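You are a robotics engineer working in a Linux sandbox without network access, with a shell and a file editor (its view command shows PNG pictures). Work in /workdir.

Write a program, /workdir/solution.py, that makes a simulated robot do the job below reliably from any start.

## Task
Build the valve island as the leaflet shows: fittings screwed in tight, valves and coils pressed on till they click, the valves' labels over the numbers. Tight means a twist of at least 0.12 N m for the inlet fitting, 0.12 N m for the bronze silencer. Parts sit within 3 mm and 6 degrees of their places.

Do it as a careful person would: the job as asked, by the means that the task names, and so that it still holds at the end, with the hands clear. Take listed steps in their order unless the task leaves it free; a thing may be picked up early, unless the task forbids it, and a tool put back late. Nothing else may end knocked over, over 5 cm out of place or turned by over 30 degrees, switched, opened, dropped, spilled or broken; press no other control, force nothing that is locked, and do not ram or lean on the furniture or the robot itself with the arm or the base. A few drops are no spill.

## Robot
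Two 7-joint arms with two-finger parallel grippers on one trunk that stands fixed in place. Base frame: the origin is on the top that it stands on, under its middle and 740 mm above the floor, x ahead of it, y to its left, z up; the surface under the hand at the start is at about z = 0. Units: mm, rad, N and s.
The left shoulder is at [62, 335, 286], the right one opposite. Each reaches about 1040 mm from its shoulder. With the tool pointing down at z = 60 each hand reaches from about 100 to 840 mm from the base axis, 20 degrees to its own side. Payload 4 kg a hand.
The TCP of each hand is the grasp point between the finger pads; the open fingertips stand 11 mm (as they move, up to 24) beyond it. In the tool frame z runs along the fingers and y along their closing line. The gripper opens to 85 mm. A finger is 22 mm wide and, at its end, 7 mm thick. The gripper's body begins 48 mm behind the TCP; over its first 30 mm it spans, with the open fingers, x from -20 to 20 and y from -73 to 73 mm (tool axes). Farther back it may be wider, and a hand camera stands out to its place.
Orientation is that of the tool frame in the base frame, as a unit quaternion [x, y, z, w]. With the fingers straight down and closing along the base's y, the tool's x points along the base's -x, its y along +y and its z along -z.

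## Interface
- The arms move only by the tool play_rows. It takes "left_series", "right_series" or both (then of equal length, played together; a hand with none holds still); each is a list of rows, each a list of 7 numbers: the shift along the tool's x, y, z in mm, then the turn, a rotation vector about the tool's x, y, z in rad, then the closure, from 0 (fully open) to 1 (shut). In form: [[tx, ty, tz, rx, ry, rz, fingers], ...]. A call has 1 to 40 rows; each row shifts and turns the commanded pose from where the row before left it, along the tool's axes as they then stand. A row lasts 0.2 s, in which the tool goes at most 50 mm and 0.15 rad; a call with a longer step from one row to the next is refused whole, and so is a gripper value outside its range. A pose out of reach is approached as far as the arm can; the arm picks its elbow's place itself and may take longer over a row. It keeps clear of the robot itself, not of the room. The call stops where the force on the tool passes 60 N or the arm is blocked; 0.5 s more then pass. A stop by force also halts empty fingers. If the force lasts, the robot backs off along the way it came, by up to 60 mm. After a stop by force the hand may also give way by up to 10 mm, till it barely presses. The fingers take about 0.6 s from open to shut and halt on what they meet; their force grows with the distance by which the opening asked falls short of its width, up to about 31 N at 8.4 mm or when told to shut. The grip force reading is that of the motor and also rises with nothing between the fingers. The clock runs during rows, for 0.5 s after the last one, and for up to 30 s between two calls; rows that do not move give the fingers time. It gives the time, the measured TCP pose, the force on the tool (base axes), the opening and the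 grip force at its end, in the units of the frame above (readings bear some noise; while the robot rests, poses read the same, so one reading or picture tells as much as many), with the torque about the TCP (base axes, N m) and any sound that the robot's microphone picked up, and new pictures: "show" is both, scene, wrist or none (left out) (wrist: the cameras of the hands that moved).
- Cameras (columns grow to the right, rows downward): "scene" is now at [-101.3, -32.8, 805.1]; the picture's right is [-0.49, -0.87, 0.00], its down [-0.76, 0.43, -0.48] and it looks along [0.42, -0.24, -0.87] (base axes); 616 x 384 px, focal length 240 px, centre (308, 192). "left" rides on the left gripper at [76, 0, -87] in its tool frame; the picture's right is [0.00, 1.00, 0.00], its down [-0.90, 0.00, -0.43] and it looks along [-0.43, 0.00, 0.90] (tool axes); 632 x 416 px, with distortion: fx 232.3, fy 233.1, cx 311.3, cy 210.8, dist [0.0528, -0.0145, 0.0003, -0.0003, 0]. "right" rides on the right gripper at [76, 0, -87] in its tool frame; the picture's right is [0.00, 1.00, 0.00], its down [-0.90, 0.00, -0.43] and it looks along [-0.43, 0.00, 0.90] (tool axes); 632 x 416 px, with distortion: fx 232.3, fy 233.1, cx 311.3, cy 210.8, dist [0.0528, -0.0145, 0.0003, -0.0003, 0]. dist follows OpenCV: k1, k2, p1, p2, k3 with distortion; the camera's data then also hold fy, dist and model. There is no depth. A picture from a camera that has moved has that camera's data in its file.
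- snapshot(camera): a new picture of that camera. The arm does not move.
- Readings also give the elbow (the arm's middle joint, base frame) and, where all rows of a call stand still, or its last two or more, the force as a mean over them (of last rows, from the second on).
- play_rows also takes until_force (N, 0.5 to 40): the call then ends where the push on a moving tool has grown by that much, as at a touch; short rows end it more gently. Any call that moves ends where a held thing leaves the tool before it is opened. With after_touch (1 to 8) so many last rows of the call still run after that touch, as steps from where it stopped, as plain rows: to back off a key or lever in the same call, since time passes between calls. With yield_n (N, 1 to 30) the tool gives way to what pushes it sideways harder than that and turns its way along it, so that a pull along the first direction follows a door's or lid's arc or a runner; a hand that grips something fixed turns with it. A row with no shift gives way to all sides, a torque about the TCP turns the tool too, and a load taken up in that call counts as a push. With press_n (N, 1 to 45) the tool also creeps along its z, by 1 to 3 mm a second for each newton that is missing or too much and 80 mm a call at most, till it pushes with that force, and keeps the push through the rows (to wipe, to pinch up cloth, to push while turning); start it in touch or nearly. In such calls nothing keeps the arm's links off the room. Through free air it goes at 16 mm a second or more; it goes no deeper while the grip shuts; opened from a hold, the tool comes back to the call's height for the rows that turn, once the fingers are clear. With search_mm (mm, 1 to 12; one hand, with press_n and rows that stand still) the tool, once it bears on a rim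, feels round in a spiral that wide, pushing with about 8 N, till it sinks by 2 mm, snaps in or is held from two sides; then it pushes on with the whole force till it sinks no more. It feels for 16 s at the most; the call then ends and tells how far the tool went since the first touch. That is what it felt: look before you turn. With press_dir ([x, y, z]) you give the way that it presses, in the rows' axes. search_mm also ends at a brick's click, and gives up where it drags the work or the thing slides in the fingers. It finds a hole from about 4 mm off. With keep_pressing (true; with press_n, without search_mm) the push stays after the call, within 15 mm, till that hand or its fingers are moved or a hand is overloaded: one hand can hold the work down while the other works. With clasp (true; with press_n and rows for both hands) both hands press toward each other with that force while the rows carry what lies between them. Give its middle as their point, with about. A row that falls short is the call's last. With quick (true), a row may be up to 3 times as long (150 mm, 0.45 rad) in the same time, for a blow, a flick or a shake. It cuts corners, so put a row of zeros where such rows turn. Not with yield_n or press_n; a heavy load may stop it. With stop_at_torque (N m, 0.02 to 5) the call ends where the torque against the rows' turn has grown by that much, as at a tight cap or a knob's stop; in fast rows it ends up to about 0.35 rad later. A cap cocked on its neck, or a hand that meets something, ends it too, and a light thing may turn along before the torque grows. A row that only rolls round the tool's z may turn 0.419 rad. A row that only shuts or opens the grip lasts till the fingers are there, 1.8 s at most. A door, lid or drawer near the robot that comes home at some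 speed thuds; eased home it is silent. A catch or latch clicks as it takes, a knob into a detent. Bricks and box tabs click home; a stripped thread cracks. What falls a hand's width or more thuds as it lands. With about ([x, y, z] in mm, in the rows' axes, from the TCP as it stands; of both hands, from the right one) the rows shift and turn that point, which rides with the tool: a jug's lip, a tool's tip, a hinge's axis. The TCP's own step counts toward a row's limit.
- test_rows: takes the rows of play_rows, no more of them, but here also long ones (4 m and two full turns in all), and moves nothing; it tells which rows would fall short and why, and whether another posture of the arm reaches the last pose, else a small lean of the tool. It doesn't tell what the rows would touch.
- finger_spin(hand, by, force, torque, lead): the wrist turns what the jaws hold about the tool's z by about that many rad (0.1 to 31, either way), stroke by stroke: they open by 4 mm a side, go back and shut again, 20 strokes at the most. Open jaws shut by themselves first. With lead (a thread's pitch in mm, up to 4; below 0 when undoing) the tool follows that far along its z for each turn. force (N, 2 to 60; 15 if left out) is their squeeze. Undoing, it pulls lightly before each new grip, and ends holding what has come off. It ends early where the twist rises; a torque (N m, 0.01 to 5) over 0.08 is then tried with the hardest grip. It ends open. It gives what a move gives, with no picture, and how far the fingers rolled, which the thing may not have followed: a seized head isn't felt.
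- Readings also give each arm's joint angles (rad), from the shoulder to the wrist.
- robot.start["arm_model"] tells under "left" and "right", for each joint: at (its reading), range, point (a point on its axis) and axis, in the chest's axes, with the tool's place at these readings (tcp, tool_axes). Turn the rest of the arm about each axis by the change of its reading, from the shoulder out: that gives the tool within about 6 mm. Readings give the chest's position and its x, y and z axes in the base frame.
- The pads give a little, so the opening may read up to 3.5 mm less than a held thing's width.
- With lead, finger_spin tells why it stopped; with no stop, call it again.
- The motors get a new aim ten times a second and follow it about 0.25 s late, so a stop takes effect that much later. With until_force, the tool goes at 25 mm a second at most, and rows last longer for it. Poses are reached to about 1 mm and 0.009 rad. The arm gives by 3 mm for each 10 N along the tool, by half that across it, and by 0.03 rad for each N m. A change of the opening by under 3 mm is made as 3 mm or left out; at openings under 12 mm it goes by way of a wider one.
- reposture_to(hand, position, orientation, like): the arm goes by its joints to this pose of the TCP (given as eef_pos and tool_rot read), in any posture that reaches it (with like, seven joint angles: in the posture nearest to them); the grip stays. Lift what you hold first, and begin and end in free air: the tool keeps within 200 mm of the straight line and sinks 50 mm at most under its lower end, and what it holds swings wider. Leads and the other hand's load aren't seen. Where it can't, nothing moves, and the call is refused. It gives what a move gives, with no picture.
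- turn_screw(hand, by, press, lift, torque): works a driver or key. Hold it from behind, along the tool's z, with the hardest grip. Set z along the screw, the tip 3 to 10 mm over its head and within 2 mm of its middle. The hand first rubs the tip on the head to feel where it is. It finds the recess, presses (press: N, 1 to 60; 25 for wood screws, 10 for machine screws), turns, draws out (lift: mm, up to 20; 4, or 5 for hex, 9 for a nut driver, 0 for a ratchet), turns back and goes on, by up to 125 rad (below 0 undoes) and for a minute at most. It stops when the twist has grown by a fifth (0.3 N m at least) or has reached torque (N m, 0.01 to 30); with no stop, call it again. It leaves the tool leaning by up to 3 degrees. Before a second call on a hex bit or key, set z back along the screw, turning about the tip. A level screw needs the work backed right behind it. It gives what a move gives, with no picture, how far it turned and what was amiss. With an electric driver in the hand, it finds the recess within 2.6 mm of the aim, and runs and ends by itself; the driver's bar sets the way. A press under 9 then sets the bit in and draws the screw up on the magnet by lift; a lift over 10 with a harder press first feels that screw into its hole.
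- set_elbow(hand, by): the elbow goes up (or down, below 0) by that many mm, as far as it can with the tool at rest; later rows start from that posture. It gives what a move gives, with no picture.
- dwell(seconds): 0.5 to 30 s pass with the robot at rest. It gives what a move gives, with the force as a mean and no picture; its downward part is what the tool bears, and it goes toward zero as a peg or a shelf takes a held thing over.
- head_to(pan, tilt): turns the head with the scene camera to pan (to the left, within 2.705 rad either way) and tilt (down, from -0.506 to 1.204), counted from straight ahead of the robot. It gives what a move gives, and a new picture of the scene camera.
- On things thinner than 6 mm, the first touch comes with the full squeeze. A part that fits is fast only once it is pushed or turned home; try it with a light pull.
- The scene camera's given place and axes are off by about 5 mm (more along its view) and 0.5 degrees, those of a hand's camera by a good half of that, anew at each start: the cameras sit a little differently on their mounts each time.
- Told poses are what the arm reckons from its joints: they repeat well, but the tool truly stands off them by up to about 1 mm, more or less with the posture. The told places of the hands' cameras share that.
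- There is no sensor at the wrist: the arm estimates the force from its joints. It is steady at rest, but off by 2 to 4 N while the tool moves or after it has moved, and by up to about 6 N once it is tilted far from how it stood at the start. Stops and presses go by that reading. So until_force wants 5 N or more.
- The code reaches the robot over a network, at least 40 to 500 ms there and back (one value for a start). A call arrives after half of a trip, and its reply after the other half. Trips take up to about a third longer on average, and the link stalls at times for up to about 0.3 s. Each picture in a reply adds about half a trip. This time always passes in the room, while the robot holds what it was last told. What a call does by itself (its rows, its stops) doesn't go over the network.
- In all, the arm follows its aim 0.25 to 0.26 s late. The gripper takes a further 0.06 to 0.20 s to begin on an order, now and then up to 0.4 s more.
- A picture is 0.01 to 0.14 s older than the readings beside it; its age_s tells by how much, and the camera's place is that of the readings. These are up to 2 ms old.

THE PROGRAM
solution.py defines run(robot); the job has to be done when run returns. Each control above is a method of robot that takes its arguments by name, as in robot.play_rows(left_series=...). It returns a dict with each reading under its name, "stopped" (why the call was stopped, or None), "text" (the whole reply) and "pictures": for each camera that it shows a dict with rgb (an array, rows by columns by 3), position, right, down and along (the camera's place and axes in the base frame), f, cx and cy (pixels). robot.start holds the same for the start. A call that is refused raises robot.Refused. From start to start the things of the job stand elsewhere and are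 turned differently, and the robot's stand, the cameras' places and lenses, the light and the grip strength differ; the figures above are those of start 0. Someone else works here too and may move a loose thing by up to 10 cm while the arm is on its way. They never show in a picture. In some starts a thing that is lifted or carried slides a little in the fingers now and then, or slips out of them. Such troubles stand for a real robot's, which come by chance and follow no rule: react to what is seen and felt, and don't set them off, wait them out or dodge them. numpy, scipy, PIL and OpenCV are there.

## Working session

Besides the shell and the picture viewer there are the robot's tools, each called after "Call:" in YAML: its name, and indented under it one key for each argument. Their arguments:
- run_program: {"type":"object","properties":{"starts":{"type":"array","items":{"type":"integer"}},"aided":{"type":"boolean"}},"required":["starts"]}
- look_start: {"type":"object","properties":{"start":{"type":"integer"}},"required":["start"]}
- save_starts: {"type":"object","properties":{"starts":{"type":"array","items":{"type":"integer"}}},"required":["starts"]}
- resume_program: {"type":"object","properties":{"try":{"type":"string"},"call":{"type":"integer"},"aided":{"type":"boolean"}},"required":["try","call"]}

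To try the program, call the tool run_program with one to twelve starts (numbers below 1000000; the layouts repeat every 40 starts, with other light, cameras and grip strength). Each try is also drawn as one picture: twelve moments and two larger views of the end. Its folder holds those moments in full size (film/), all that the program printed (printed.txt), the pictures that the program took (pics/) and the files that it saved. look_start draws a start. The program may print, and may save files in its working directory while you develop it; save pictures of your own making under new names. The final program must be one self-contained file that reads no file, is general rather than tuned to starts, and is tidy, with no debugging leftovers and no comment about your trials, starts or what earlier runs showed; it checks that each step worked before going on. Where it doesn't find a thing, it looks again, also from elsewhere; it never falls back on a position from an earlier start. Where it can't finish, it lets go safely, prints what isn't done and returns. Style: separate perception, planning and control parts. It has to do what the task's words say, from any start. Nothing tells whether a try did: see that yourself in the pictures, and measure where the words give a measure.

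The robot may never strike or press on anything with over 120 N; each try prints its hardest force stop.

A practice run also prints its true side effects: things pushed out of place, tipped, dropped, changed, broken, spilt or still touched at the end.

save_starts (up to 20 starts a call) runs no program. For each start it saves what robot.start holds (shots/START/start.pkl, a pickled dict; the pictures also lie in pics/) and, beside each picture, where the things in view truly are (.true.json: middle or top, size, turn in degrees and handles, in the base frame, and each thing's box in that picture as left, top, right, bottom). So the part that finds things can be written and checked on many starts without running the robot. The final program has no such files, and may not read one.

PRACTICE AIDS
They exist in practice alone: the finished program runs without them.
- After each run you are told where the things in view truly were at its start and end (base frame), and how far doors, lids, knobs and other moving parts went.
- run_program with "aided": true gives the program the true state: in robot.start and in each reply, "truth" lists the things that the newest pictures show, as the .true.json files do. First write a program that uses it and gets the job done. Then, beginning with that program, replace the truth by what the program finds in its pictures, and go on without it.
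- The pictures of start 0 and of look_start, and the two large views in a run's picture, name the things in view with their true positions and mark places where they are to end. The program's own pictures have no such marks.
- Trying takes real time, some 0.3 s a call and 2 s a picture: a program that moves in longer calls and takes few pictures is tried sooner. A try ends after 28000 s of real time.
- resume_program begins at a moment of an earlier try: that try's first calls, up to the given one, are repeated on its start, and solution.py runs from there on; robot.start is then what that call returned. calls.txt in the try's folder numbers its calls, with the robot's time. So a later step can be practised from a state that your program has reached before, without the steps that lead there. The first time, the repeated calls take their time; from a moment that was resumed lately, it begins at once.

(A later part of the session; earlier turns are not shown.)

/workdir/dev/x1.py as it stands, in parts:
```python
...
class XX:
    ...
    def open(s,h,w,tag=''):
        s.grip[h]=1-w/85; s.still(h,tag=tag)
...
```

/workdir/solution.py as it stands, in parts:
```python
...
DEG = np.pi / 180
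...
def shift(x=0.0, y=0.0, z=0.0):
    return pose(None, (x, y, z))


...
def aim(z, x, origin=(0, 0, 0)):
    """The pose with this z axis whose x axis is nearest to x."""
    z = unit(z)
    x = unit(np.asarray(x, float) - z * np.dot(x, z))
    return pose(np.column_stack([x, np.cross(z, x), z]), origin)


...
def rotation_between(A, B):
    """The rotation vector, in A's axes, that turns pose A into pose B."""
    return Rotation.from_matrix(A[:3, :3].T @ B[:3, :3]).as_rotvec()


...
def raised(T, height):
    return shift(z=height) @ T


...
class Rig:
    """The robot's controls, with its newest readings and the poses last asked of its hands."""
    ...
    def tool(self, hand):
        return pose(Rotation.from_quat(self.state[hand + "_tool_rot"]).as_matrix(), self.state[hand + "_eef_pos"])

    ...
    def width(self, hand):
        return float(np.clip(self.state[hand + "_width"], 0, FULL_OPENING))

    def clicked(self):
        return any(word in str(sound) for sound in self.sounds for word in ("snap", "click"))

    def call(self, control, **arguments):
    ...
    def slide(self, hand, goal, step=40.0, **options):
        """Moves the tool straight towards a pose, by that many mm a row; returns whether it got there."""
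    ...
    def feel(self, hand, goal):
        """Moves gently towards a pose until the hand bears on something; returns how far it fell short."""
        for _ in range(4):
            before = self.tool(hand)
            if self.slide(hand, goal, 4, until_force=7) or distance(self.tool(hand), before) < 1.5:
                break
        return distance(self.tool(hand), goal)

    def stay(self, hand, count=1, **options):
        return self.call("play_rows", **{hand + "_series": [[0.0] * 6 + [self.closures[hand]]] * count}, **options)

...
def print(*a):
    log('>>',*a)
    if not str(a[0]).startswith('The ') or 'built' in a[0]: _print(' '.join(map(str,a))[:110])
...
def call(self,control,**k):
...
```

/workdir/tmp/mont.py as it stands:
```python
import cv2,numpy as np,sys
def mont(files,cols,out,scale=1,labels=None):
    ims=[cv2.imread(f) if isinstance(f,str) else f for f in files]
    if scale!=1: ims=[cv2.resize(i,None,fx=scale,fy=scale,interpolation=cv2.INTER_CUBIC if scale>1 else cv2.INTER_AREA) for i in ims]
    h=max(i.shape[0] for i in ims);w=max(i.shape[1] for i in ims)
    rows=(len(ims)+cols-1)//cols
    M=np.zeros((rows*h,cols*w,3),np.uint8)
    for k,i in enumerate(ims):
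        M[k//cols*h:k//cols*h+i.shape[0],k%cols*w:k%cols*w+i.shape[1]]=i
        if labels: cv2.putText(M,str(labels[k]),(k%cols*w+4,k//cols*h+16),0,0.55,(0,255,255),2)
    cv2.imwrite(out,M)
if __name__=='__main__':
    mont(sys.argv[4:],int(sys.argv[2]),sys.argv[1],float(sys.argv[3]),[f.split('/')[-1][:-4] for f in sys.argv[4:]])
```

```bash
cd /workdir; cat tmp/lib.py; cat tmp/ds.py; cat tmp/d1.py; cat tmp/press.py
```

```text
import glob,os
for _f in sorted(glob.glob('/workdir/dev/p[0-9]*.py')):
    exec(compile(open(_f).read(),_f,'exec'))
import pickle
from mont import mont
def L(f): return pickle.load(open(f,'rb'))
def gam(i,g=0.6): return (255*(np.clip(i,0,255)/255.)**g).astype(np.uint8)
def toolpose(last,h): return pose(Rotation.from_quat(last[h+'_tool_rot']).as_matrix(),last[h+'_eef_pos'])
def overlay(view,items,zoom=4,crop=None,pad=12,g=0.7):
    pts=[]
    for shape,T in items:
        i=shape.edges_seen(carry(inverse(T),view.eye)); P=carry(T,shape.edge[i]); P=P[view.shows(P,skip=shape)]; pts.append(view.project(P))
    allp=np.vstack(pts) if pts else np.zeros((0,2))
    if crop is None:
        if len(allp)==0: crop=(0,0,*view.size)
        else:
            a=np.maximum(allp.min(0)-pad,0).astype(int); b=np.minimum(allp.max(0)+pad,view.size).astype(int); crop=(*a,*b)
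    im=gam(view.rgb[crop[1]:crop[3],crop[0]:crop[2],::-1],g)
    if zoom>20: zoom=zoom/max(im.shape[:2])
    im=cv2.resize(im,None,fx=zoom,fy=zoom,interpolation=cv2.INTER_CUBIC)
    for p in allp:
        q=np.round((p-crop[:2]+0.5)*zoom-0.5).astype(int)
        if 0<=q[0]<im.shape[1] and 0<=q[1]<im.shape[0]: im[q[1]:q[1]+1+(zoom>3),q[0]:q[0]+1+(zoom>3)]=(255,0,255)
    return im
np.set_printoptions(precision=2,suppress=True,linewidth=170)
def ortho(view,T,xs,ys,z,res):
    # picture: up = +x, right = -y of frame T
    a=np.arange(xs[1],xs[0],-res); b=np.arange(ys[1],ys[0],-res)
    A,B=np.meshgrid(a,b,indexing='ij'); P=carry(T,np.dstack([A,B,np.full(A.shape,z)]))
    m=view.project(P).astype(np.float32)
    return cv2.remap(view.rgb,m,None,cv2.INTER_LINEAR)[...,::-1].astype(np.uint8).copy()
def truth(s):
    import json
    th={}
    for c in ['scene','left','right']:
        for t in json.load(open(f'/workdir/shots/{s}/pics/000_{c}.true.json'))['things']: th[(t['name'],tuple(t['centre']))]=t
    return list(th.values())
def V(f):
    d=L(f); d['pic']['rgb']=cv2.imdecode(d['pic']['rgb'],1); return d
def arms_of(s):
    st=L(f'/workdir/shots/{s%40}/start.pkl'); chest=pose(np.array(st["chest axes"]).T, st["chest position"])
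    return {h:Arm(st['arm_model'][h],chest) for h in HANDS}
import sys,time; sys.path.insert(0,'/workdir/tmp')
from lib import *
KIND={k.name:k for k in NEEDED}; KIND['solenoid coil']=COIL; KIND['bronze silencer']=SILENCER
def body_of(arms): return [(MAST,np.eye(4))]+[(COLUMN,shift(*a.foot)) for a in arms.values()]
def mkview(d,arms,things=()):
    bl=[(hand_outline(round(d['width'])),d['tool'])]+body_of(arms)+[l for h,a in arms.items() for l in a.outline(d['joints'][h],12)[:3]]
    return View(d['pic'],d['camera'],bl,things,d['mat'])
def build(run):
    s=int(run.split('start')[1]); arms=arms_of(s); fs=sorted(glob.glob(run+'/v*.pkl')); ds=[V(f) for f in fs]
    M=ds[-1]['manifold']; vs=[mkview(d,arms,[(MANIFOLD,M)]) for d in ds]
    things={}
    for k,d in enumerate(ds):
        for t in d['truth']:
            if t['name'] in KIND: things.setdefault((t['name'],tuple(t['centre'])),[t,[]])[1].append(k)
    out=[]
    for (name,c),(t,ks) in things.items():
        kind=KIND[name]; c=np.array(c); 
        moved=NEEDED[kind]==1 and sum(n==name for n,_ in things)>1
        cand=[k for k in (ks if moved else range(len(ds))) if vs[k].shows(c[None])[0] and vs[k].frames(c,25)]
        cand=sorted(cand,key=lambda k: vs[k].scale(c))[:3]
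        if not cand: continue
        best=(0,None)
        for resting in kind.rests:
            if kind is COIL and resting is not kind.rests[0]: continue
            if kind.family=='valve' and (rest_of(resting)=='upright')!=(c[2]>15): continue
            if kind.family=='fitting' and rest_of(resting)!='lying': continue
            for yaw in ([0] if kind is COIL else np.arange(36)*10*DEG):
              for roll in ([0,20,40] if kind.family=='fitting' else [0]):
                T=turn(Z,yaw)@resting@turn(Z,roll*DEG); T=shift(*((c-carry(T,kind.shape.middle))*(1,1,0)))@T
                sc=sum(edge_support(vs[k],kind.shape,T) for k in cand[:1])
                T=refine([(vs[k],kind.shape,np.eye(4)) for k in cand[:2]],lambda v: shift(*(c+(*v[:2],0)))@turn(Z,v[2])@shift(*-c)@T,(1.5,1.5,0.1),(4,2.5,1.5))
                sc=np.mean([edge_support(vs[k],kind.shape,T) for k in cand])
                if sc>best[0]: best=(sc,T)
        out.append(dict(name=kind.name,c=c,T=best[1],sup=best[0],views=ks if moved else None,yaw=t['yaw']))
    return dict(run=run,s=s,fs=fs,M=M,things=out)
if __name__=='__main__':
    from multiprocessing import Pool
    cv2.setNumThreads(1)
    R=Pool(2).map(build,sorted(glob.glob('runs/017*')))
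    pickle.dump(R,open('tmp/ds.pkl','wb'))
    for r in R: print(r['s'],len(r['things']),' '.join('%s:%.2f/%.1f'%(t['name'][:2],t['sup'],np.linalg.norm((carry(t['T'],KIND[t['name']].shape.middle)-t['c'])[:2])) for t in r['things']))
def bench_of(d,arms):
    b=Bench(body_of(arms)); b.manifold=d['manifold']; b.rack=d['rack']; b.ceiling=d['ceiling'].astype(np.float32); b.bare=d['bare'].copy(); b.sharpness=d['sharp'].astype(float)
    if 'seen' in d: b.seen=d['seen'].copy()
    SE={s.name:s for s in SEATS}
    for name,T,seat,hand,label,scale in d['parts']:
        p=Part(type('S',(),dict(kind=KIND[name],pose=T,scale=scale,merit=1))); p.seat=SE.get(seat); p.hand=hand; p.label=label; b.parts.append(p)
    return b
def mapimg(H,z=3,top=300):
    im=cv2.applyColorMap(np.uint8(255*np.sqrt(np.clip(H/top,0,1)))[::-1,::-1],cv2.COLORMAP_TURBO); return cv2.resize(im,(220*z,140*z),interpolation=cv2.INTER_NEAREST)
def dump_bench(b):
    return dict(manifold=b.manifold,rack=b.rack,ceiling=b.ceiling.astype(np.uint16),bare=b.bare,seen=b.seen,sharp=b.sharpness.astype(np.float16),parts=[(p.kind.name,p.pose,p.seat and p.seat.name,p.hand,p.label,p.scale) for p in b.parts])
import sys; sys.path.insert(0,'/workdir/tmp')
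from ds import *
run='runs/019_start1006'; arms=arms_of(1006); k=KIND['red valve']; ims=[]
T=shift(484,454.5,0)
for n in (55,60,64,68,77):
    d=V(run+'/v%04d.pkl'%n); b=bench_of(d,arms); v=mkview(d,arms,b.fixtures())
    s=Sighting(v,k,T); s2=sight(v,k,T); s3=polished(v,s2)
    print(n,v.eye,[(x.pose[:3,3].round(1).tolist(),round(x.share,2),round(x.paint,2),round(x.edge,2),round(x.free,2)) for x in (s,s2,s3)])
    ims.append(overlay(v,[(k.shape,s3.pose)],zoom=400,pad=25))
mont(ims,3,'tmp/o.png',1.0)
import re,sys,glob
for f in sorted(glob.glob('runs/%s*/log.txt'%sys.argv[1])):
    L=open(f).read().split('\n')
    for i,l in enumerate(L):
        if l.startswith('PUT') and 'valve at' in l:
            m=re.search(r'\[(.*?)\].*tool \[(.*?)\] z\[(.*?)\] x(\S+)',l); tool=[float(x) for x in m[2].split()]; o=''
            ih=[x for x in L[i-4:i] if 'in hand' in x]; po=[x for x in L[i-3:i] if 'place off' in x]
            for x in L[i+3:i+14]:
                if x.startswith(('>>','TAKE')): o+=' '+('OK' if 'fitted' in x else x[12:60]); break
                mm=re.search(r'play (.) \[(.*?)\] w (\S+)',x)
                if mm and ('until' in x or 'press_n' in x):
                    p=[float(v) for v in mm[2].split()]; d='%.1f,%.1f,%.1f'%tuple(a-b for a,b in zip(p,tool))
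                    if 'until' in x: o=mm[1]+' T '+d
                    else: o+=' '+('S' if 'search' in x else 'P')+' '+d+('!' if 'snap' in x else '')
            print(f[5:].split('/')[0][9:],l[4:7],'z%s x%s'%(m[3].split(',')[0],m[4]),re.sub(r'\s+',' ',ih[-1][12:].split('paint')[0]) if ih else '',o)
```

```bash
cd /workdir; export OMP_NUM_THREADS=1; python3 tmp/press.py 021 | head -90 | cut -c1-220
```

```text
57 red z-0.26 x0 [-0.3 0. -1.2] [0. 0. 0.]  l T 1.0,-0.2,7.2 S 1.2,0.4,6.9 S 0.2,-0.8,6.8 the red valve did not click
57 red z-0.26 x0 [ 0. -0. 0.1] [0. 0. 0.]  l T 0.5,-0.1,7.1 S 0.8,0.1,6.6 S 0.4,0.1,7.0 the red valve did not click
57 red z0.0 x0 [-0.1 0. -0.2] [0. 0. 0.]  l T 0.0,-0.1,5.7 S -0.1,0.0,5.5 S -0.7,0.9,6.2 the red valve did not click
57 red z-0.0 x0 [-0. -0. -0.1] [0. 0. 0.]  l T -0.5,0.0,7.0 S -0.1,-0.2,3.6 P 0.6,-0.3,-5.0! P 0.5,-0.3,-5.0 OK
57 whi z0.0 x0 [0.1 0. 0.5] [0. 0. 0.]  r T -0.7,0.8,5.4 S -0.3,0.5,-0.4! OK
57 blu z0.0 x-180 [-0.2 0. -0.7] [0. 0. 0.]  r T -0.2,0.5,6.4 S -0.4,0.8,0.6! OK
57 yel z0.0 x-0 [0.2 0. 0.8] [0. 0. 0.]  l T -0.3,-0.4,5.4 S -1.5,-0.6,3.5 P -0.7,-0.6,-4.4! P -0.7,-0.6,-4.4 OK
57 gre z-0.0 x-180 [-0. 0. -0.2] [0. 0. 0.]  r T 0.2,1.1,6.1 S 0.5,0.7,-0.1! OK
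57 ora z-0.0 x-180 [-0. 0. -0.1] [0. 0. 0.]  r T -0.1,1.0,6.1 S -0.5,1.5,5.0 S -0.5,0.6,-0.1! OK
58 red z0.26 x-180 [0.1 0. 0.5] [0. 0. 0.]  r T 1.0,0.2,6.0 S 1.2,1.9,4.6 S 1.2,2.8,3.8 the red valve did not click
58 red z0.26 x-180 [-0.3 -0. -1.2] [0. 0. 0.]  r T 0.9,0.1,6.9 S 0.7,2.1,5.1 S 1.7,4.4,4.4 the red valve did not click
58 red z-0.0 x-180 [-0.3 0. -1.2] [0. 0. 0.]  r T -0.1,0.8,6.7 S 0.2,1.6,5.0 S 0.1,4.8,4.1 the red valve did not click
58 red z0.0 x-180 [-0.1 0. -0.4] [0. 0. 0.]  r T 0.2,0.3,6.9 S 0.4,2.5,0.8! OK
58 whi z-0.26 x0 [-0.1 0. -0.2] [0. 0. 0.]  l T 0.3,-0.3,6.1 S 0.6,2.5,1.6! OK
58 blu z-0.26 x0 [-0.1 0. -0.4] [0. 0. 0.]  l T -0.5,0.2,5.2 S -0.6,0.7,4.5 S 0.3,1.0,-7.1! OK
58 yel z-0.26 x-0 [-0.2 0. -0.9] [0. 0. 0.]  r T 0.5,-0.1,8.0 S -2.3,1.3,0.6! OK
58 gre z-0.0 x0 [0. 0. 0.1] [0. 0. 0.]  r T -1.9,0.1,6.4 S -3.2,1.1,0.4! OK
58 ora z-0.0 x0 [0. 0. 0.] [0. 0. 0.]  r T -1.0,-0.6,6.1 S -1.2,1.7,-0.6! OK
59 red z0.0 x-0 [-0.1 0. -0.2] [0. 0. 0.]  r T -0.2,0.5,5.4 S -0.3,1.0,0.1! OK
59 whi z-0.26 x0 [-0.1 0. -0.3] [0. 0. 0.]  l T 0.2,-0.1,6.2 S 0.0,1.4,3.7 P 0.3,1.4,-0.1! P 0.3,1.5,0.0 OK
59 blu z-0.26 x-180 [-0.4 0. -1.4] [0. 0. 0.]  l T 0.5,-0.1,7.5 S 0.5,0.9,6.8 S 0.5,-0.4,1.5! OK
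59 yel z0.0 x-0 [0. 0. 0.1] [0. 0. 0.]  r T 0.0,0.4,5.8 S 0.2,1.5,3.7 P 0.4,1.5,0.0! P 0.4,1.5,0.1 OK
60 red z-0.26 x-0 [-0. 0. -0.1] [0. 0. 0.]  r T -0.9,0.7,5.8 S -1.0,0.9,-0.2! OK
60 whi z-0.26 x0 [-0.1 0. -0.2] [0. 0. 0.]  l T 1.1,-0.2,6.9 S 1.0,0.3,-0.1! OK
60 blu z-0.0 x-180 [0. 0. 0.1] [0. 0. 0.]  r T 0.7,0.2,5.7 S 1.0,0.8,4.8 S 0.9,0.8,5.3 the blue valve did not click
60 blu z0.0 x-180 [-0. -0. -0.] [0. 0. 0.]  r T 0.6,0.6,5.2 S 0.3,0.4,-0.5! OK
60 yel z-0.26 x0 [0. 0. 0.] [0. 0. 0.]  l T 0.3,-0.2,5.9 S -0.1,2.0,1.1! OK
60 gre z-0.26 x0 [-0.1 0. -0.4] [0. 0. 0.]  l T 0.2,-0.4,7.1 S 0.3,0.7,4.1 S 0.1,-0.8,-10.9! OK
60 ora z0.0 x-0 [0. 0. 0.] [0. 0. 0.]  l T -0.3,-0.3,6.7 S -0.5,-1.1,4.6 S -0.5,-0.3,-9.0! OK
61 red z0.0 x180 [0.1 0. 0.5] [0. 0. 0.]  l T 0.5,-0.3,5.7 S 0.9,1.4,0.5! OK
61 whi z0.0 x-0 [1.3 0. 4.9] [0. 0. 0.]  l T -0.2,0.2,2.2 P -0.2,0.0,2.1 P -0.2,0.1,2.1 P 0.2,-0.7,-0.9 P 0.3,-0.7,-0.8 the white valve did not click
61 whi z0.0 x-0 [-0.2 -0. -0.6] [0. 0. 0.]  l T -0.3,0.1,-0.3 P -0.3,0.1,-0.4 P -0.5,-0.1,-0.6 P -2.4,-1.0,-3.8 P -2.3,-0.8,-4.0 the white valve did not click
61 whi z-0.26 x-0 [-0.2 0. -0.9] [0. 0. 0.]  l T 0.6,-0.3,6.4 S 0.5,1.1,4.1 S -0.5,-3.0,5.1 the white valve did not click
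61 whi z-0.26 x-0 [-0.1 0. -0.5] [0. 0. 0.]  l T 0.2,-0.6,7.0 S 1.2,-0.4,0.7! OK
61 blu z-0.0 x-0 [0.1 0. 0.5] [0. 0. 0.]  l T -1.3,-0.7,6.2 S -2.0,-0.3,4.1 S -1.9,0.3,2.8 the blue valve did not click
61 blu z-0.0 x-0 [-0. -0. -0.] [0. 0. 0.]  l T -1.1,-0.4,6.0 S -1.3,0.0,-0.9! OK
61 yel z0.0 x180 [0.2 0. 0.7] [0. 0. 0.]  r T 0.6,0.4,3.8 P 0.3,0.5,-0.9! P 0.2,0.5,-0.9 OK
62 red z0.26 x-0 [-0.4 0. -1.3] [0. 0. 0.]  r T -0.3,0.5,6.8 S -0.4,1.3,4.3 S -1.6,-1.5,3.9 the red valve did not click
62 red z0.26 x-0 [-0.1 0. -0.3] [0. 0. 0.]  r T -0.9,0.8,6.7 S -1.3,1.3,0.8! OK
62 whi z0.0 x-0 [0. 0. 0.] [0. 0. 0.]  r T -0.4,0.2,5.6 S -0.5,1.5,-0.6! OK
62 blu z0.18 x-0 [1.9 0. 4.3] [ 0. -10.3 0. ]  r T 0.0,0.3,6.9 S -4.4,1.4,-0.9 P -3.9,1.4,-9.0 P -3.9,1.4,-9.0 the blue valve did not click
62 blu z-0.0 x-0 [-1.9 -0. -0.9] [ 0. 10.4 -0. ]  r T 0.2,-0.1,-2.0 P 0.0,0.4,-5.0 P 0.2,0.2,-5.0 P 0.1,0.2,-5.1 P 0.1,-0.4,-5.2 the blue valve did not click
62 blu z0.0 x-180 [-0.2 0. -0.6] [0. 0. 0.]  l T -0.4,-0.5,6.4 S -0.5,1.4,6.1 S 0.0,2.8,6.3 the blue valve did not click
62 blu z0.0 x-180 [-0. 0. -0.1] [0. 0. 0.]  l T -0.4,-0.4,6.2 S -0.4,0.1,0.7! OK
62 yel z0.0 x-180 [0.6 0. 2.1] [0. 0. 0.]  r T 0.5,0.2,5.4 S 0.8,-0.2,5.3 S 0.4,0.4,-4.8! OK
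62 gre z-0.26 x-0 [-0.2 0. -0.6] [0. 0. 0.]  r T 0.1,0.3,6.2 S -0.2,0.5,5.8 S -0.7,-1.0,6.1 the green valve did not click
62 gre z-0.26 x-0 [-0.1 -0. -0.2] [0. 0. 0.]  r T 0.2,0.2,6.5 S 0.3,0.1,5.9 S 1.0,-2.0,-6.4! OK
62 ora z0.0 x-0 [-0. 0. -0.1] [0. 0. 0.]  l T -0.2,-0.5,6.0 S -1.4,0.8,4.6 S -1.0,0.1,-8.5! OK
63 red z0.0 x-0 [-0.3 0. -0.9] [0. 0. 0.]  r T 0.6,0.6,6.8 S 0.3,0.6,4.6 S 0.7,0.2,4.6 the red valve did not click
63 red z0.0 x-0 [0.1 0. 0.2] [0. 0. 0.]  r T 0.8,0.8,6.4 S 0.6,1.2,0.6! OK
63 whi z0.0 x0 [0. 0. 0.1] [0. 0. 0.]  l T 0.3,-0.3,5.8 S 0.6,0.8,-0.5! OK
63 blu z0.0 x-0 [0. 0. 0.1] [0. 0. 0.]  r T -0.5,0.9,6.4 S -0.1,0.3,5.3 S -1.0,0.5,5.6 the blue valve did not click
63 blu z0.0 x-0 [ 0. -0. 0.] [0. 0. 0.]  r T 0.3,0.4,5.5 S -0.6,1.8,4.1 S -0.5,1.1,3.5 the blue valve did not click
63 blu z0.26 x-0 [0.1 0. 0.3] [0. 0. 0.]  r T -0.4,0.5,5.3 S -0.2,-0.1,-0.4! OK
63 yel z0.0 x-0 [0. 0. 0.2] [0. 0. 0.]  l T 0.0,-0.3,5.7 S -0.2,1.6,-0.2! OK
63 gre z0.0 x180 [0.1 0. 0.4] [0. 0. 0.]  l T 0.1,-0.2,5.3 S -0.3,0.6,1.4 P -0.1,0.1,-0.8! P -0.2,0.1,-0.8 OK
63 ora z-0.0 x180 [0.2 0. 0.8] [0. 0. 0.]  r T 0.7,0.3,3.8 P 0.6,0.2,-1.1! P 0.6,0.3,-1.1 OK
65 red z0.19 x-0 [2.1 0. 4.6] [ 0. -10.9 0. ]  l T -0.6,-0.2,6.8 S -4.6,1.2,0.7 P -2.2,0.6,-7.0! P -2.2,0.6,-7.0 OK
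65 whi z-0.0 x-0 [0.1 0. 0.3] [0. 0. 0.]  r T 0.4,0.4,5.1 S 0.7,0.3,-0.3! OK
65 blu z-0.26 x-0 [-0.1 0. -0.5] [0. 0. 0.]  r T -0.5,0.4,6.2 S -1.0,1.1,5.4 S -1.4,0.3,5.7 the blue valve did not click
65 blu z-0.26 x-0 [-0.1 -0. -0.4] [0. 0. 0.]  r T -0.7,0.0,6.4 S -0.8,0.0,0.4! OK
65 yel z-0.26 x-0 [-0. 0. -0.1] [0. 0. 0.]  r T 0.1,0.0,5.8 S 0.1,-0.2,-0.2! OK
65 gre z0.0 x-0 [0. 0. 0.] [0. 0. 0.]  l T 0.5,-0.3,5.5 S 0.6,-0.3,-0.2! OK
65 ora z-0.0 x0 [0.1 0. 0.2] [0. 0. 0.]  l T 0.5,-0.4,9.2 S 1.4,0.1,1.8! OK
```

```bash
cd /workdir; ls runs/021_start57 | grep -v '^v0' ; grep -n -A9 'PUT red valve.*at station' runs/021_start57/log.txt | cut -c1-260 | head -44; cat dev/x1.py | head -70
```

```text
bench.pkl
calls.txt
film
film.png
log.txt
pics
printed.txt
solution.py
v1001.pkl
v1003.pkl
v1007.pkl
v1011.pkl
v1013.pkl
v1017.pkl
v1021.pkl
v1023.pkl
v1027.pkl
v1031.pkl
v1033.pkl
v1037.pkl
v1041.pkl
v1043.pkl
v1047.pkl
v1051.pkl
v1053.pkl
v1057.pkl
v1061.pkl
v1063.pkl
269:PUT red valve [263.3 166.   30. ] z[0.0, 0.0, 1.0] x0 tool [269.5 166.   66.8] z[-0.26, -0.0, -0.97] x0 red valve at station 1
270-  227 831 play l [269.1 166.3 119.8] w 20.1 F [2.6, 1.6, 1.2]
271-  228 832 play l [269.7 165.7  87.2] w 20.1 F [1.7, 0.8, 0.0]
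272-  229 834 play l [270.5 165.7  73.9] w 20.1 F [1.3, -0.1, 2.8] {'until_force': 7} stopped in row 6 (left hand): the force on the tool changed by as much as was asked; the commanded pose now lies on the row's line
273-  230 836 play l [270.5 165.8  74. ] w 20.1 F [0.9, 0.6, 1.5] {'until_force': 7} stopped in row 3 (left hand): the force on the tool changed by as much as was asked; the commanded pose now lies on the row's line
274-  231 853 play l [270.7 166.4  73.7] w 20.1 F [-3.2, 2.1, 6.6] {'press_n': 32, 'search_mm': 4} {'the left tool went since the first touch': [0.3, 0.8, -0.3]}
275-  232 870 play l [269.7 165.2  73.6] w 20.1 F [3.0, -1.2, 5.7] {'press_n': 43, 'search_mm': 4} {'the left tool went since the first touch': [-0.8, -1.4, 0.0]}
276->> Setback: the red valve did not click
277-  233 871 play l [267.6 166.  127.5] w 20.1 F [1.8, 2.1, -1.9]
278-  234 872 repo l [272.3 164.8 131.7] w 20.1 F [1.6, 2.6, -1.8]
--
282:PUT red valve [263.4 165.8  30. ] z[0.0, 0.0, 1.0] x0 tool [269.6 165.8  66.9] z[-0.26, -0.0, -0.97] x0 red valve at station 1
283-  236 875 play l [269.2 166.4 119.7] w 20.1 F [3.4, 2.7, 0.5]
284-  237 876 play l [269.3 165.6  87.3] w 20.1 F [1.6, 1.4, 0.8]
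285-  238 878 play l [270.1 165.6  74.2] w 20.1 F [1.4, 1.7, 2.1] {'until_force': 7} stopped in row 6 (left hand): the force on the tool changed by as much as was asked; the commanded pose now lies on the row's line
286-  239 879 play l [270.1 165.7  74. ] w 20.1 F [2.0, 1.9, 3.0] {'until_force': 7} stopped in row 3 (left hand): the force on the tool changed by as much as was asked; the commanded pose now lies on the row's line
287-  240 897 play l [270.4 165.9  73.5] w 20.1 F [-1.7, 1.6, 5.9] {'press_n': 32, 'search_mm': 4} {'the left tool went since the first touch': [0.1, 0.3, -0.6]}
288-  241 914 play l [270.  165.9  73.9] w 20.1 F [7.1, 1.7, 5.9] {'press_n': 43, 'search_mm': 4} {'the left tool went since the first touch': [-0.4, -0.1, 0.4]}
289->> Setback: the red valve did not click
290-  242 915 play l [266.4 167.1 126.5] w 20.1 F [2.7, 0.4, -1.3]
291-  243 920 repo l [ 290.  -301.9  101.7] w 20.1 F [1.7, 0.8, -0.8]
--
316:PUT red valve [263.8 166.1  30. ] z[0.0, 0.0, 1.0] x0 tool [263.7 166.1  69.7] z[0.0, -0.0, -1.0] x0 red valve at station 1
317-  261 951 play l [263.3 166.3 122.8] w 20.1 F [1.6, 1.0, 1.4]
318-  262 952 play l [263.8 166.4  90.2] w 20.1 F [1.4, 1.0, 1.3]
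319-  263 954 play l [263.7 166.2  76.5] w 20.1 F [0.3, 0.6, 2.8] {'until_force': 7} stopped in row 6 (left hand): the force on the tool changed by as much as was asked; the commanded pose now lies on the row's line
320-  264 956 play l [263.7 166.   75.4] w 20.1 F [0.7, -0.8, 1.7] {'until_force': 7} stopped in row 3 (left hand): the force on the tool changed by as much as was asked; the commanded pose now lies on the row's line
321-  265 973 play l [263.6 166.1  75.2] w 20.1 F [0.1, 4.9, 8.6] {'press_n': 32, 'search_mm': 4} {'the left tool went since the first touch': [-0.2, 0.1, -0.2]}
322-  266 990 play l [263.  167.   75.9] w 20.1 F [3.6, -2.0, 12.9] {'press_n': 43, 'search_mm': 4} {'the left tool went since the first touch': [-0.6, 0.8, 0.6]}
323->> Setback: the red valve did not click
324-  267 991 play l [259.2 168.7 125.8] w 20.1 F [1.5, 1.9, -1.2]
325-  268 992 repo l [265.8 165.1 134.6] w 20.1 F [-0.2, 2.0, -1.1]
--
329:PUT red valve [263.9 165.8  30. ] z[0.0, 0.0, 1.0] x0 tool [263.8 165.8  69.6] z[-0.0, -0.0, -1.0] x0 red valve at station 1
330-  270 995 play l [263.3 165.9 122.5] w 20.1 F [-0.1, 1.5, 1.0]
331-  271 996 play l [263.8 166.3  90.2] w 20.1 F [0.7, 1.8, 1.7]
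332-  272 998 play l [263.3 165.8  76.3] w 20.1 F [2.8, 0.8, 0.6] {'until_force': 7} stopped in row 6 (left hand): the force on the tool changed by as much as was asked; the commanded pose now lies on the row's line
333-  273 999 play l [263.3 165.8  76.6] w 20.1 F [1.9, 1.0, 2.6] {'until_force': 7} stopped in row 2 (left hand): the force on the tool changed by as much as was asked; the commanded pose now lies on the row's line
334-  274 1016 play l [263.7 165.6  73.2] w 20.1 F [-2.1, 2.6, 9.9] {'press_n': 32, 'search_mm': 4} {'the left tool went since the first touch': [0.2, 0.0, -2.4]}
335-  275 1018 play l [264.4 165.5  64.6] w 20.1 F [-2.2, 1.5, 33.7] {'press_n': 43} {'heard': 'snap'}
336-  276 1020 play l [264.3 165.5  64.6] w 20.1 F [1.2, -0.3, 6.1] {'press_n': 3}
337-  277 1022 play l [264.3 165.5  64.5] w 27.2 F [2.0, 1.8, -0.5]
338-  278 1023 play l [264.4 165.5 128.2] w 27.2 F [0.0, 1.5, -1.1]

import pickle
np.set_printoptions(precision=1,suppress=True,linewidth=170)
MOUNT=twist(pickle.load(open('/workdir/tmp/ba.pkl','rb'))[0])
MANI=shift(264.63,70.55); RK=shift(429.66,-217.58)
def down(yaw,p): return aim(-Z,heading(yaw),p)
def grid(T,xs,ys,z,st):
    A,B=np.meshgrid(np.arange(*xs,st),np.arange(*ys,st),indexing='ij'); return carry(T,np.dstack([A,B,np.full(A.shape,z)]))
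class XX:
    def __init__(s,robot):
        s.r=robot; s.last=robot.start; s.n=0
        s.grip={h:min(1,max(0,1-s.last[h+'_width']/85+(0.4 if s.last[h+'_grip_force']>20 else 0))) for h in HANDS}
        s.cmd={h:s.tool(h) for h in HANDS}
    def tool(s,h): return pose(Rotation.from_quat(s.last[h+'_tool_rot']).as_matrix(),s.last[h+'_eef_pos'])
    def rows(s,h,T,step=45,tn=0.14):
        A=s.cmd[h]; n=max(1,int(np.ceil(max(distance(A,T)/step,angle_between(A,T)/tn)))); out=[]
        for k in range(n):
            P,Q=blend(A,T,k/n),blend(A,T,(k+1)/n)
            out.append([float(a) for a in (*(inverse(P)@Q)[:3,3],*rotation_between(P,Q),s.grip[h])])
        return out
    def go(s,h,T,step=45,tn=0.14,tag='',**kw):
        rows=s.rows(h,T,step,tn)
        while rows:
            s.last=s.r.play_rows(**{h+'_series':rows[:40]},**kw); rows=rows[40:]
            if s.last['stopped']: break
        s.cmd[h]=s.tool(h) if s.last['stopped'] else T
        if tag or s.last['stopped']: s.rep(h,tag,T)
    def still(s,h,n=1,tag='',**kw):
        s.last=s.r.play_rows(**{h+'_series':[[0]*6+[s.grip[h]]]*n},**kw)
        if kw: s.cmd[h]=s.tool(h)
        if tag: s.rep(h,tag)
    def open(s,h,w,tag=''):
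        s.grip[h]=1-w/85; s.still(h,tag=tag)
    def rep(s,h,tag,T=None):
        Q=s.tool(h); l=s.last
        e='' if T is None else 'err %s %.3f'%(Q[:3,3]-T[:3,3],angle_between(Q,T))
        print(tag,'t',l['time'],Q[:3,3],e,'F',l[h+'_contact_force'],'M',l[h+'_moment'],'w',l[h+'_width'],l[h+'_grip_force'],l['stopped'],{k:v for k,v in l.items() if not k.startswith(('left_','right_','right joints','left joints','chest','head','time','text','stopped','pictures','truth'))})
    def snap(s,c,name=None,show=None):
        r=s.r.snapshot(camera=c); pic=r['pictures'][c]; s.n+=1
        pickle.dump(dict(pic=pic,last={k:v for k,v in s.last.items() if k!='pictures'},truth=r.get('truth')),open('%02d_%s.pkl'%(s.n,name or c),'wb'))
        if show: print('   truth',[(t['centre'],t['yaw'],t['tilt']) for t in r.get('truth') or [] if show in t['name']][:3])
        if c=='scene': return
        return View(pic,MOUNT,[(hand_outline(round(s.last[c+'_width'])),s.tool(c)),(MANIFOLD,MANI)],grid(MANI,(-250,250),(-560,480),0,25).reshape(-1,3))
    def look(s,h,p,yaw,dist=150,name=None):
        T=down(yaw,(0,0,0)); C=T@HAND_CAMERA
        T=shift(*(np.array(p,float)-C[:3,2]*dist-C[:3,3]))@T
        s.go(h,T); return s.snap(h,name)
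def tipped(a,x,tip,w): return aim(a,x,np.asarray(tip,float)-unit(a)*finger_reach(w))
def fly(x,h,T,tag=''):
    arm=Arm(pickle.load(open('/workdir/shots/3/start.pkl','rb'))['arm_model'][h],shift(0,-0.1,285.9)); q0=np.array(x.last[h+'_joint angles'])
    sw=np.array([0,.3,-.3,.6,-.6]); Q=arm.backward(np.tile(T,(5,1,1)),sw,1)
    m=np.minimum(Q-arm.limits[:,0],arm.limits[:,1]-Q).min(1); k=np.nanargmax(np.minimum(m,.45)-.2*abs(sw)); q=Q[k]
    assert m[k]>.1,q
    n=int(abs(q-q0).max()/1.5)+1
    for i in range(1,n+1):
        qi=q0+(q-q0)*i/n; W=T if i==n else arm.forward(qi)[0][0]
        x.last=x.r.reposture_to(hand=h,position=W[:3,3].tolist(),orientation=Rotation.from_matrix(W[:3,:3]).as_quat().tolist(),like=qi.tolist()); x.cmd[h]=W
        assert not x.last['stopped'],x.last['stopped']
    if tag or distance(x.tool(h),T)>2: x.rep(h,tag,T)
def look(x,h,p,yaw,dist=150,name=None):
    T=down(yaw,(0,0,0)); C=T@HAND_CAMERA
    fly(x,h,shift(*(np.array(p,float)-C[:3,2]*dist-C[:3,3]))@T); return x.snap(h,name)
def best_yaw(h,f,yaws=np.arange(24)*15*DEG):
    arm=Arm(pickle.load(open('/workdir/shots/3/start.pkl','rb'))['arm_model'][h],shift(0,-0.1,285.9)); ms=[]
    for dz in (0,130):
        Q=arm.backward(np.array([raised(f(a),dz) for a in yaws]),0*yaws,1); ms.append(np.minimum(Q-arm.limits[:,0],arm.limits[:,1]-Q).min(1))
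    m=np.nan_to_num(np.min(ms,0),nan=-9); print('margins',m); return yaws[m.argmax()]
```

```bash
cd /workdir; grep -n -A7 'PUT .* valve.*at station' runs/019_start100*/log.txt | cut -c16-230 | sed 's/stopped in row.*//' | head -60; head -5 runs/019_start1002/calls.txt | cut -c1-200
```

```text
002/log.txt:77:PUT red valve [265.4  64.7  30. ] z[0.0, 0.0, 1.0] x-0 tool [265.1  64.7  68.9] z[0.0, -0.0, -1.0] x180 red valve at station 1
002/log.txt-78-  65 142 play r [265.1  64.4 122. ] w 19.9 F [0.3, 0.3, -1.8]
002/log.txt-79-  66 143 play r [264.8  64.7  89.3] w 19.9 F [0.3, -1.1, -1.2]
002/log.txt-80-  67 145 play r [264.7  65.2  75.6] w 19.9 F [0.4, 0.3, 0.7] {'until_force': 7} 
002/log.txt-81-  68 146 play r [265.   65.3  76.1] w 19.9 F [-0.1, 0.2, 1.5] {'until_force': 7} 
002/log.txt-82-  69 156 play r [264.6  65.3  69.3] w 19.9 F [-1.2, -0.6, 1.6] {'press_n': 32, 'search_mm': 4} 
002/log.txt-83-  70 157 play r [264.5  65.3  69.3] w 27.1 F [-0.6, -0.5, 1.8]
002/log.txt-84-  71 158 play r [264.5  65.3 135.1] w 27.1 F [-0.6, 0.6, -1.0]

002/log.txt:125:PUT white valve [264.9  26.8  30. ] z[0.0, 0.0, 1.0] x-0 tool [264.9  26.8  68.9] z[0.0, 0.0, -1.0] x180 white valve at station 2
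002/log.txt-126-  106 240 play l [264.8  26.5 121.3] w 19.9 F [-0.3, 0.3, 0.1]
002/log.txt-127-  107 241 play l [265.4  27.   89.3] w 19.9 F [0.5, 0.7, 0.2]
002/log.txt-128-  108 243 play l [265.1  26.9  75.5] w 19.9 F [-0.1, -0.9, 0.0] {'until_force': 7} 
002/log.txt-129-  109 244 play l [265.1  26.3  74.8] w 19.9 F [-1.1, 0.5, 1.5] {'until_force': 7} 
002/log.txt-130-  110 253 play l [265.6  27.2  69.4] w 19.9 F [1.6, -1.4, -5.5] {'press_n': 32, 'search_mm': 4} 
002/log.txt-131-  111 255 play l [265.7  27.1  69.5] w 27.1 F [1.0, 0.5, 1.9]
002/log.txt-132-  112 256 play l [266.8  29.4 137.7] w 27.1 F [0.2, -1.0, -1.4]

003/log.txt:64:PUT red valve [266.1 163.9  30. ] z[0.0, 0.0, 1.0] x-0 tool [266.8 163.9  68.9] z[-0.04, 0.0, -1.0] x180 red valve at station 1
003/log.txt-65-  54 122 play r [267.7 163.8 121.4] w 20.2 F [0.1, 0.6, -0.4]
003/log.txt-66-  55 123 play r [266.5 163.8  89.2] w 20.2 F [-0.5, 0.5, 1.2]
003/log.txt-67-  56 125 play r [267.3 164.7  75.3] w 20.2 F [0.6, 1.0, 2.1] {'until_force': 7} 
003/log.txt-68-  57 127 play r [267.3 164.4  75.3] w 20.2 F [-0.5, 1.3, 1.6] {'until_force': 7} 
003/log.txt-69-  58 138 play r [266.4 165.   69.5] w 20.2 F [-0.9, 2.2, 2.0] {'press_n': 32, 'search_mm': 4} 
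003/log.txt-70-  59 139 play r [266.5 165.   69.4] w 27.4 F [-0.8, 1.8, 1.5]
003/log.txt-71-  60 141 play r [268.  164.7 134.9] w 27.4 F [0.3, 1.1, 0.4]

003/log.txt:132:PUT white valve [264.4 127.   30. ] z[0.0, 0.0, 1.0] x-0 tool [264.3 127.   69.6] z[-0.0, -0.0, -1.0] x-0 white valve at station 2
003/log.txt-133-  112 236 play r [264.1 127.1 122.2] w 20.2 F [-0.7, 0.8, 0.6]
003/log.txt-134-  113 238 play r [264.2 126.6  89.5] w 20.2 F [-1.2, 0.2, 1.0]
003/log.txt-135-  114 240 play r [264.7 127.6  75.9] w 20.2 F [-0.6, 1.1, 1.1] {'until_force': 7} 
003/log.txt-136-  115 241 play r [264.6 127.3  76. ] w 20.2 F [0.8, 1.2, 0.5] {'until_force': 7} 
003/log.txt-137-  116 251 play r [264.5 127.5  69.5] w 20.2 F [-1.5, 0.1, 0.8] {'press_n': 32, 'search_mm': 4} 
003/log.txt-138-  117 252 play r [264.5 127.5  69.4] w 27.4 F [-0.6, 0.5, 0.4]
003/log.txt-139-  118 253 play r [263.2 127.4 135.3] w 27.4 F [0.4, 0.5, 0.1]
1 2.0 s play_rows
2 5.9 s reposture_to
3 9.8 s reposture_to
4 15.8 s reposture_to
5 21.8 s reposture_to
```

```bash
cd /workdir; cat > dev/e6.py <<'E'

np.set_printoptions(precision=1,suppress=True,linewidth=200)
def run(robot):
    rig=Rig.__new__(Rig); rig.robot,rig.state,rig.sounds=robot,robot.start,[]
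    h='right'; rig.aims={h:rig.tool(h)}; rig.closures={h:1.0}
    T0=aim(-Z,-X,(265.1,64.7,68.9)); f=open('map.txt','w',buffering=1)
    for dy in (-2,-1,-.5,0,.5,1,1.5,2,3):
        o=''
        for dx in (-2,-1,-.5,0,.5,1,2):
            T=shift(dx,dy)@T0
            rig.slide(h,raised(T,20),15); rig.slide(h,raised(T,10),4)
            rig.feel(h,raised(T,2.5)); p=rig.tool(h)[:3,3]-T0[:3,3]
            o+=' %4.1f,%4.1f:%3.1f'%tuple(p)
            rig.slide(h,raised(rig.aims[h],10),10)
            if rig.clicked(): print('click'); return
        print(o)
E
cat dev/p[0-9]*.py dev/e6.py > solution.py
```

```text
(no output)
```

Call:
resume_program:
  try: "019_start1002"
  call: 66

```text
start 1002: the program ran to its end; ended at 490 s after 308 calls; force stops 0; side effects: air red is still touched; picture: runs/022_start1002/film.png
truly, at the start (base frame, mm): red valve middle [362.0, 125.0, 10.0], turned 76.0 degrees; white valve middle [259.0, 302.0, 10.0], turned 31.0 degrees; blue valve middle [116.0, 163.0, 10.0], turned -143.0 degrees; yellow valve middle [437.0, -82.0, 10.0], turned 128.0 degrees; green valve middle [113.0, 20.0, 10.0], turned -115.0 degrees; orange valve middle [444.0, 343.0, 10.0], turned 109.0 degrees; solenoid coil middle [334.0, 22.0, 11.0], turned 132.0 degrees; solenoid coil middle [355.0, -427.0, 11.0], turned 22.0 degrees; solenoid coil middle [125.0, -86.0, 11.0], turned -147.0 degrees; solenoid coil middle [437.0, 25.0, 11.0], turned -41.0 degrees; solenoid coil middle [171.0, -88.0, 11.0], turned -62.0 degrees; solenoid coil middle [526.0, -331.0, 11.0], turned -1.0 degrees; solenoid coil middle [192.0, -37.0, 11.0], turned 72.0 degrees; solenoid coil middle [260.0, -252.0, 11.0], turned -168.0 degrees; solenoid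 coil middle [368.0, -217.0, 11.0], turned -68.0 degrees; inlet fitting middle [214.0, -317.0, 12.0], turned -62.0 degrees
truly, at the end (base frame, mm): red valve middle [267.0, 68.0, 71.0], turned -90.0 degrees; white valve middle [259.0, 302.0, 10.0], turned 31.0 degrees; blue valve middle [116.0, 163.0, 10.0], turned -143.0 degrees; yellow valve middle [437.0, -82.0, 10.0], turned 128.0 degrees; green valve middle [113.0, 20.0, 10.0], turned -115.0 degrees; orange valve middle [444.0, 343.0, 10.0], turned 109.0 degrees; solenoid coil middle [334.0, 22.0, 11.0], turned 132.0 degrees; solenoid coil middle [355.0, -427.0, 11.0], turned 22.0 degrees; solenoid coil middle [125.0, -86.0, 11.0], turned -147.0 degrees; solenoid coil middle [437.0, 25.0, 11.0], turned -41.0 degrees; solenoid coil middle [171.0, -88.0, 11.0], turned -62.0 degrees; solenoid coil middle [526.0, -331.0, 11.0], turned -1.0 degrees; solenoid coil middle [192.0, -37.0, 11.0], turned 72.0 degrees; solenoid coil middle [260.0, -252.0, 11.0], turned -168.0 degrees; solenoid coil middle [368.0, -217.0, 11.0], turned -68.0 degrees; inlet fitting middle [214.0, -317.0, 12.0], turned -62.0 degrees
 -1.1,-1.3:6.5 -0.2,-1.6:6.4 -0.6,-2.1:6.4 -0.4,-1.5:6.1  0.8,-2.6:7.5 -0.2,-1.9:6.4  2.9,-2.3:7.4
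 -0.6,-0.4:6.2 -0.7,-0.9:6.1 -0.5,-1.5:5.7 -0.6,-1.0:5.9 -0.7,-1.4:6.2 -0.3,-0.4:6.3  3.6,-1.5:7.2
 -0.6,-0.1:6.7 -0.7,-0.8:6.5 -1.0,-0.1:5.8 -0.7,-0.9:5.5 -0.5, 0.0:6.1  1.5,-1.0:6.3  2.4,-0.9:6.9
 -0.8, 0.3:5.7 -0.9, 0.0:5.4 -1.0, 0.4:5.5 -1.0, 0.1:5.6 -0.8,-0.1:5.4 -0.8, 0.1:6.3  2.9,-0.1:6.8
 -1.0, 0.5:5.7 -1.1, 0.2:5.5 -0.6, 0.5:5.4 -0.9, 0.7:5.4 -0.8, 0.5:6.5  2.3, 0.3:6.8  2.3, 0.2:6.6
 -1.2, 1.2:5.4 -1.2, 1.6:5.3 -1.1, 1.1:5.4 -1.1, 0.3:5.4 -1.1, 0.7:5.5  1.2, 0.4:6.3  2.4, 1.0:6.5
 -1.1, 1.9:5.3 -1.2, 1.7:5.3 -1.2, 1.5:5.6 -1.0, 1.5:5.3 -0.9, 1.6:5.3 -1.2, 1.6:5.2 -0.5, 1.4:5.2
 -0.6, 1.9:4.9 -0.8, 1.8:4.9 -0.7, 1.5:4.8 -0.7, 2.1:5.1  1.1, 1.4:5.4  1.0, 1.5:5.5  2.2, 3.0:6.4
 -2.1, 3.8:6.2 -0.8, 2.3:5.0 -1.0, 3.6:6.3 -0.1, 2.2:5.9  0.9, 3.6:6.3  1.2, 3.0:6.5  2.2, 3.5:6.3
```

```bash
cd /workdir; cat > dev/e6.py <<'E'

np.set_printoptions(precision=1,suppress=True,linewidth=200)
def run(robot):
    rig=Rig.__new__(Rig); rig.robot,rig.state,rig.sounds=robot,robot.start,[]
    h='right'; rig.aims={h:rig.tool(h)}; rig.closures={h:1.0}
    T0=aim(-Z,-X,(265.1,64.7,68.9))
    def rep(tag):
        D=rig.tool(h); s=' %s %.1f,%.1f:%.1f'%(tag,*(D[:3,3]-T0[:3,3]))+' y%.1f'%(rotation_between(T0,D)[2]/DEG)+' F%.0f'%rig.state[h+'_contact_force'][2]+('!' if rig.clicked() else ''); rig.sounds.clear(); return s
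    for dx,dy in ((0,0),(-1,1.7),(0,-1),(2,0),(1,3.5),(-3,-1)):
        T=shift(dx,dy)@T0
        rig.slide(h,raised(T,20),15); rig.slide(h,raised(T,10),4)
        rig.feel(h,raised(T,2.5)); o='%s,%s'%(dx,dy)+rep('T')
        rig.stay(h,8,press_n=13); o+=rep('P')
        for r in (2,3.5):
            pts=[(0,0)]+[(r*np.cos(a),r*np.sin(a)) for a in np.arange(13)*np.pi/6]+[(0,0)]*3
            rows=[[b[0]-a[0],b[1]-a[1],0,0,0,0,1] for a,b in zip(pts,pts[1:])]
            rig.call('play_rows',right_series=rows,press_n=13); o+=rep('W')
        rig.aims[h]=rig.tool(h)
        rig.slide(h,raised(rig.aims[h],20),3); o+=rep('up')+' w%.1f'%rig.width(h)
        print(o)
        if '!' in o: break
E
cat dev/p[0-9]*.py dev/e6.py > solution.py
```

```text
(no output)
```

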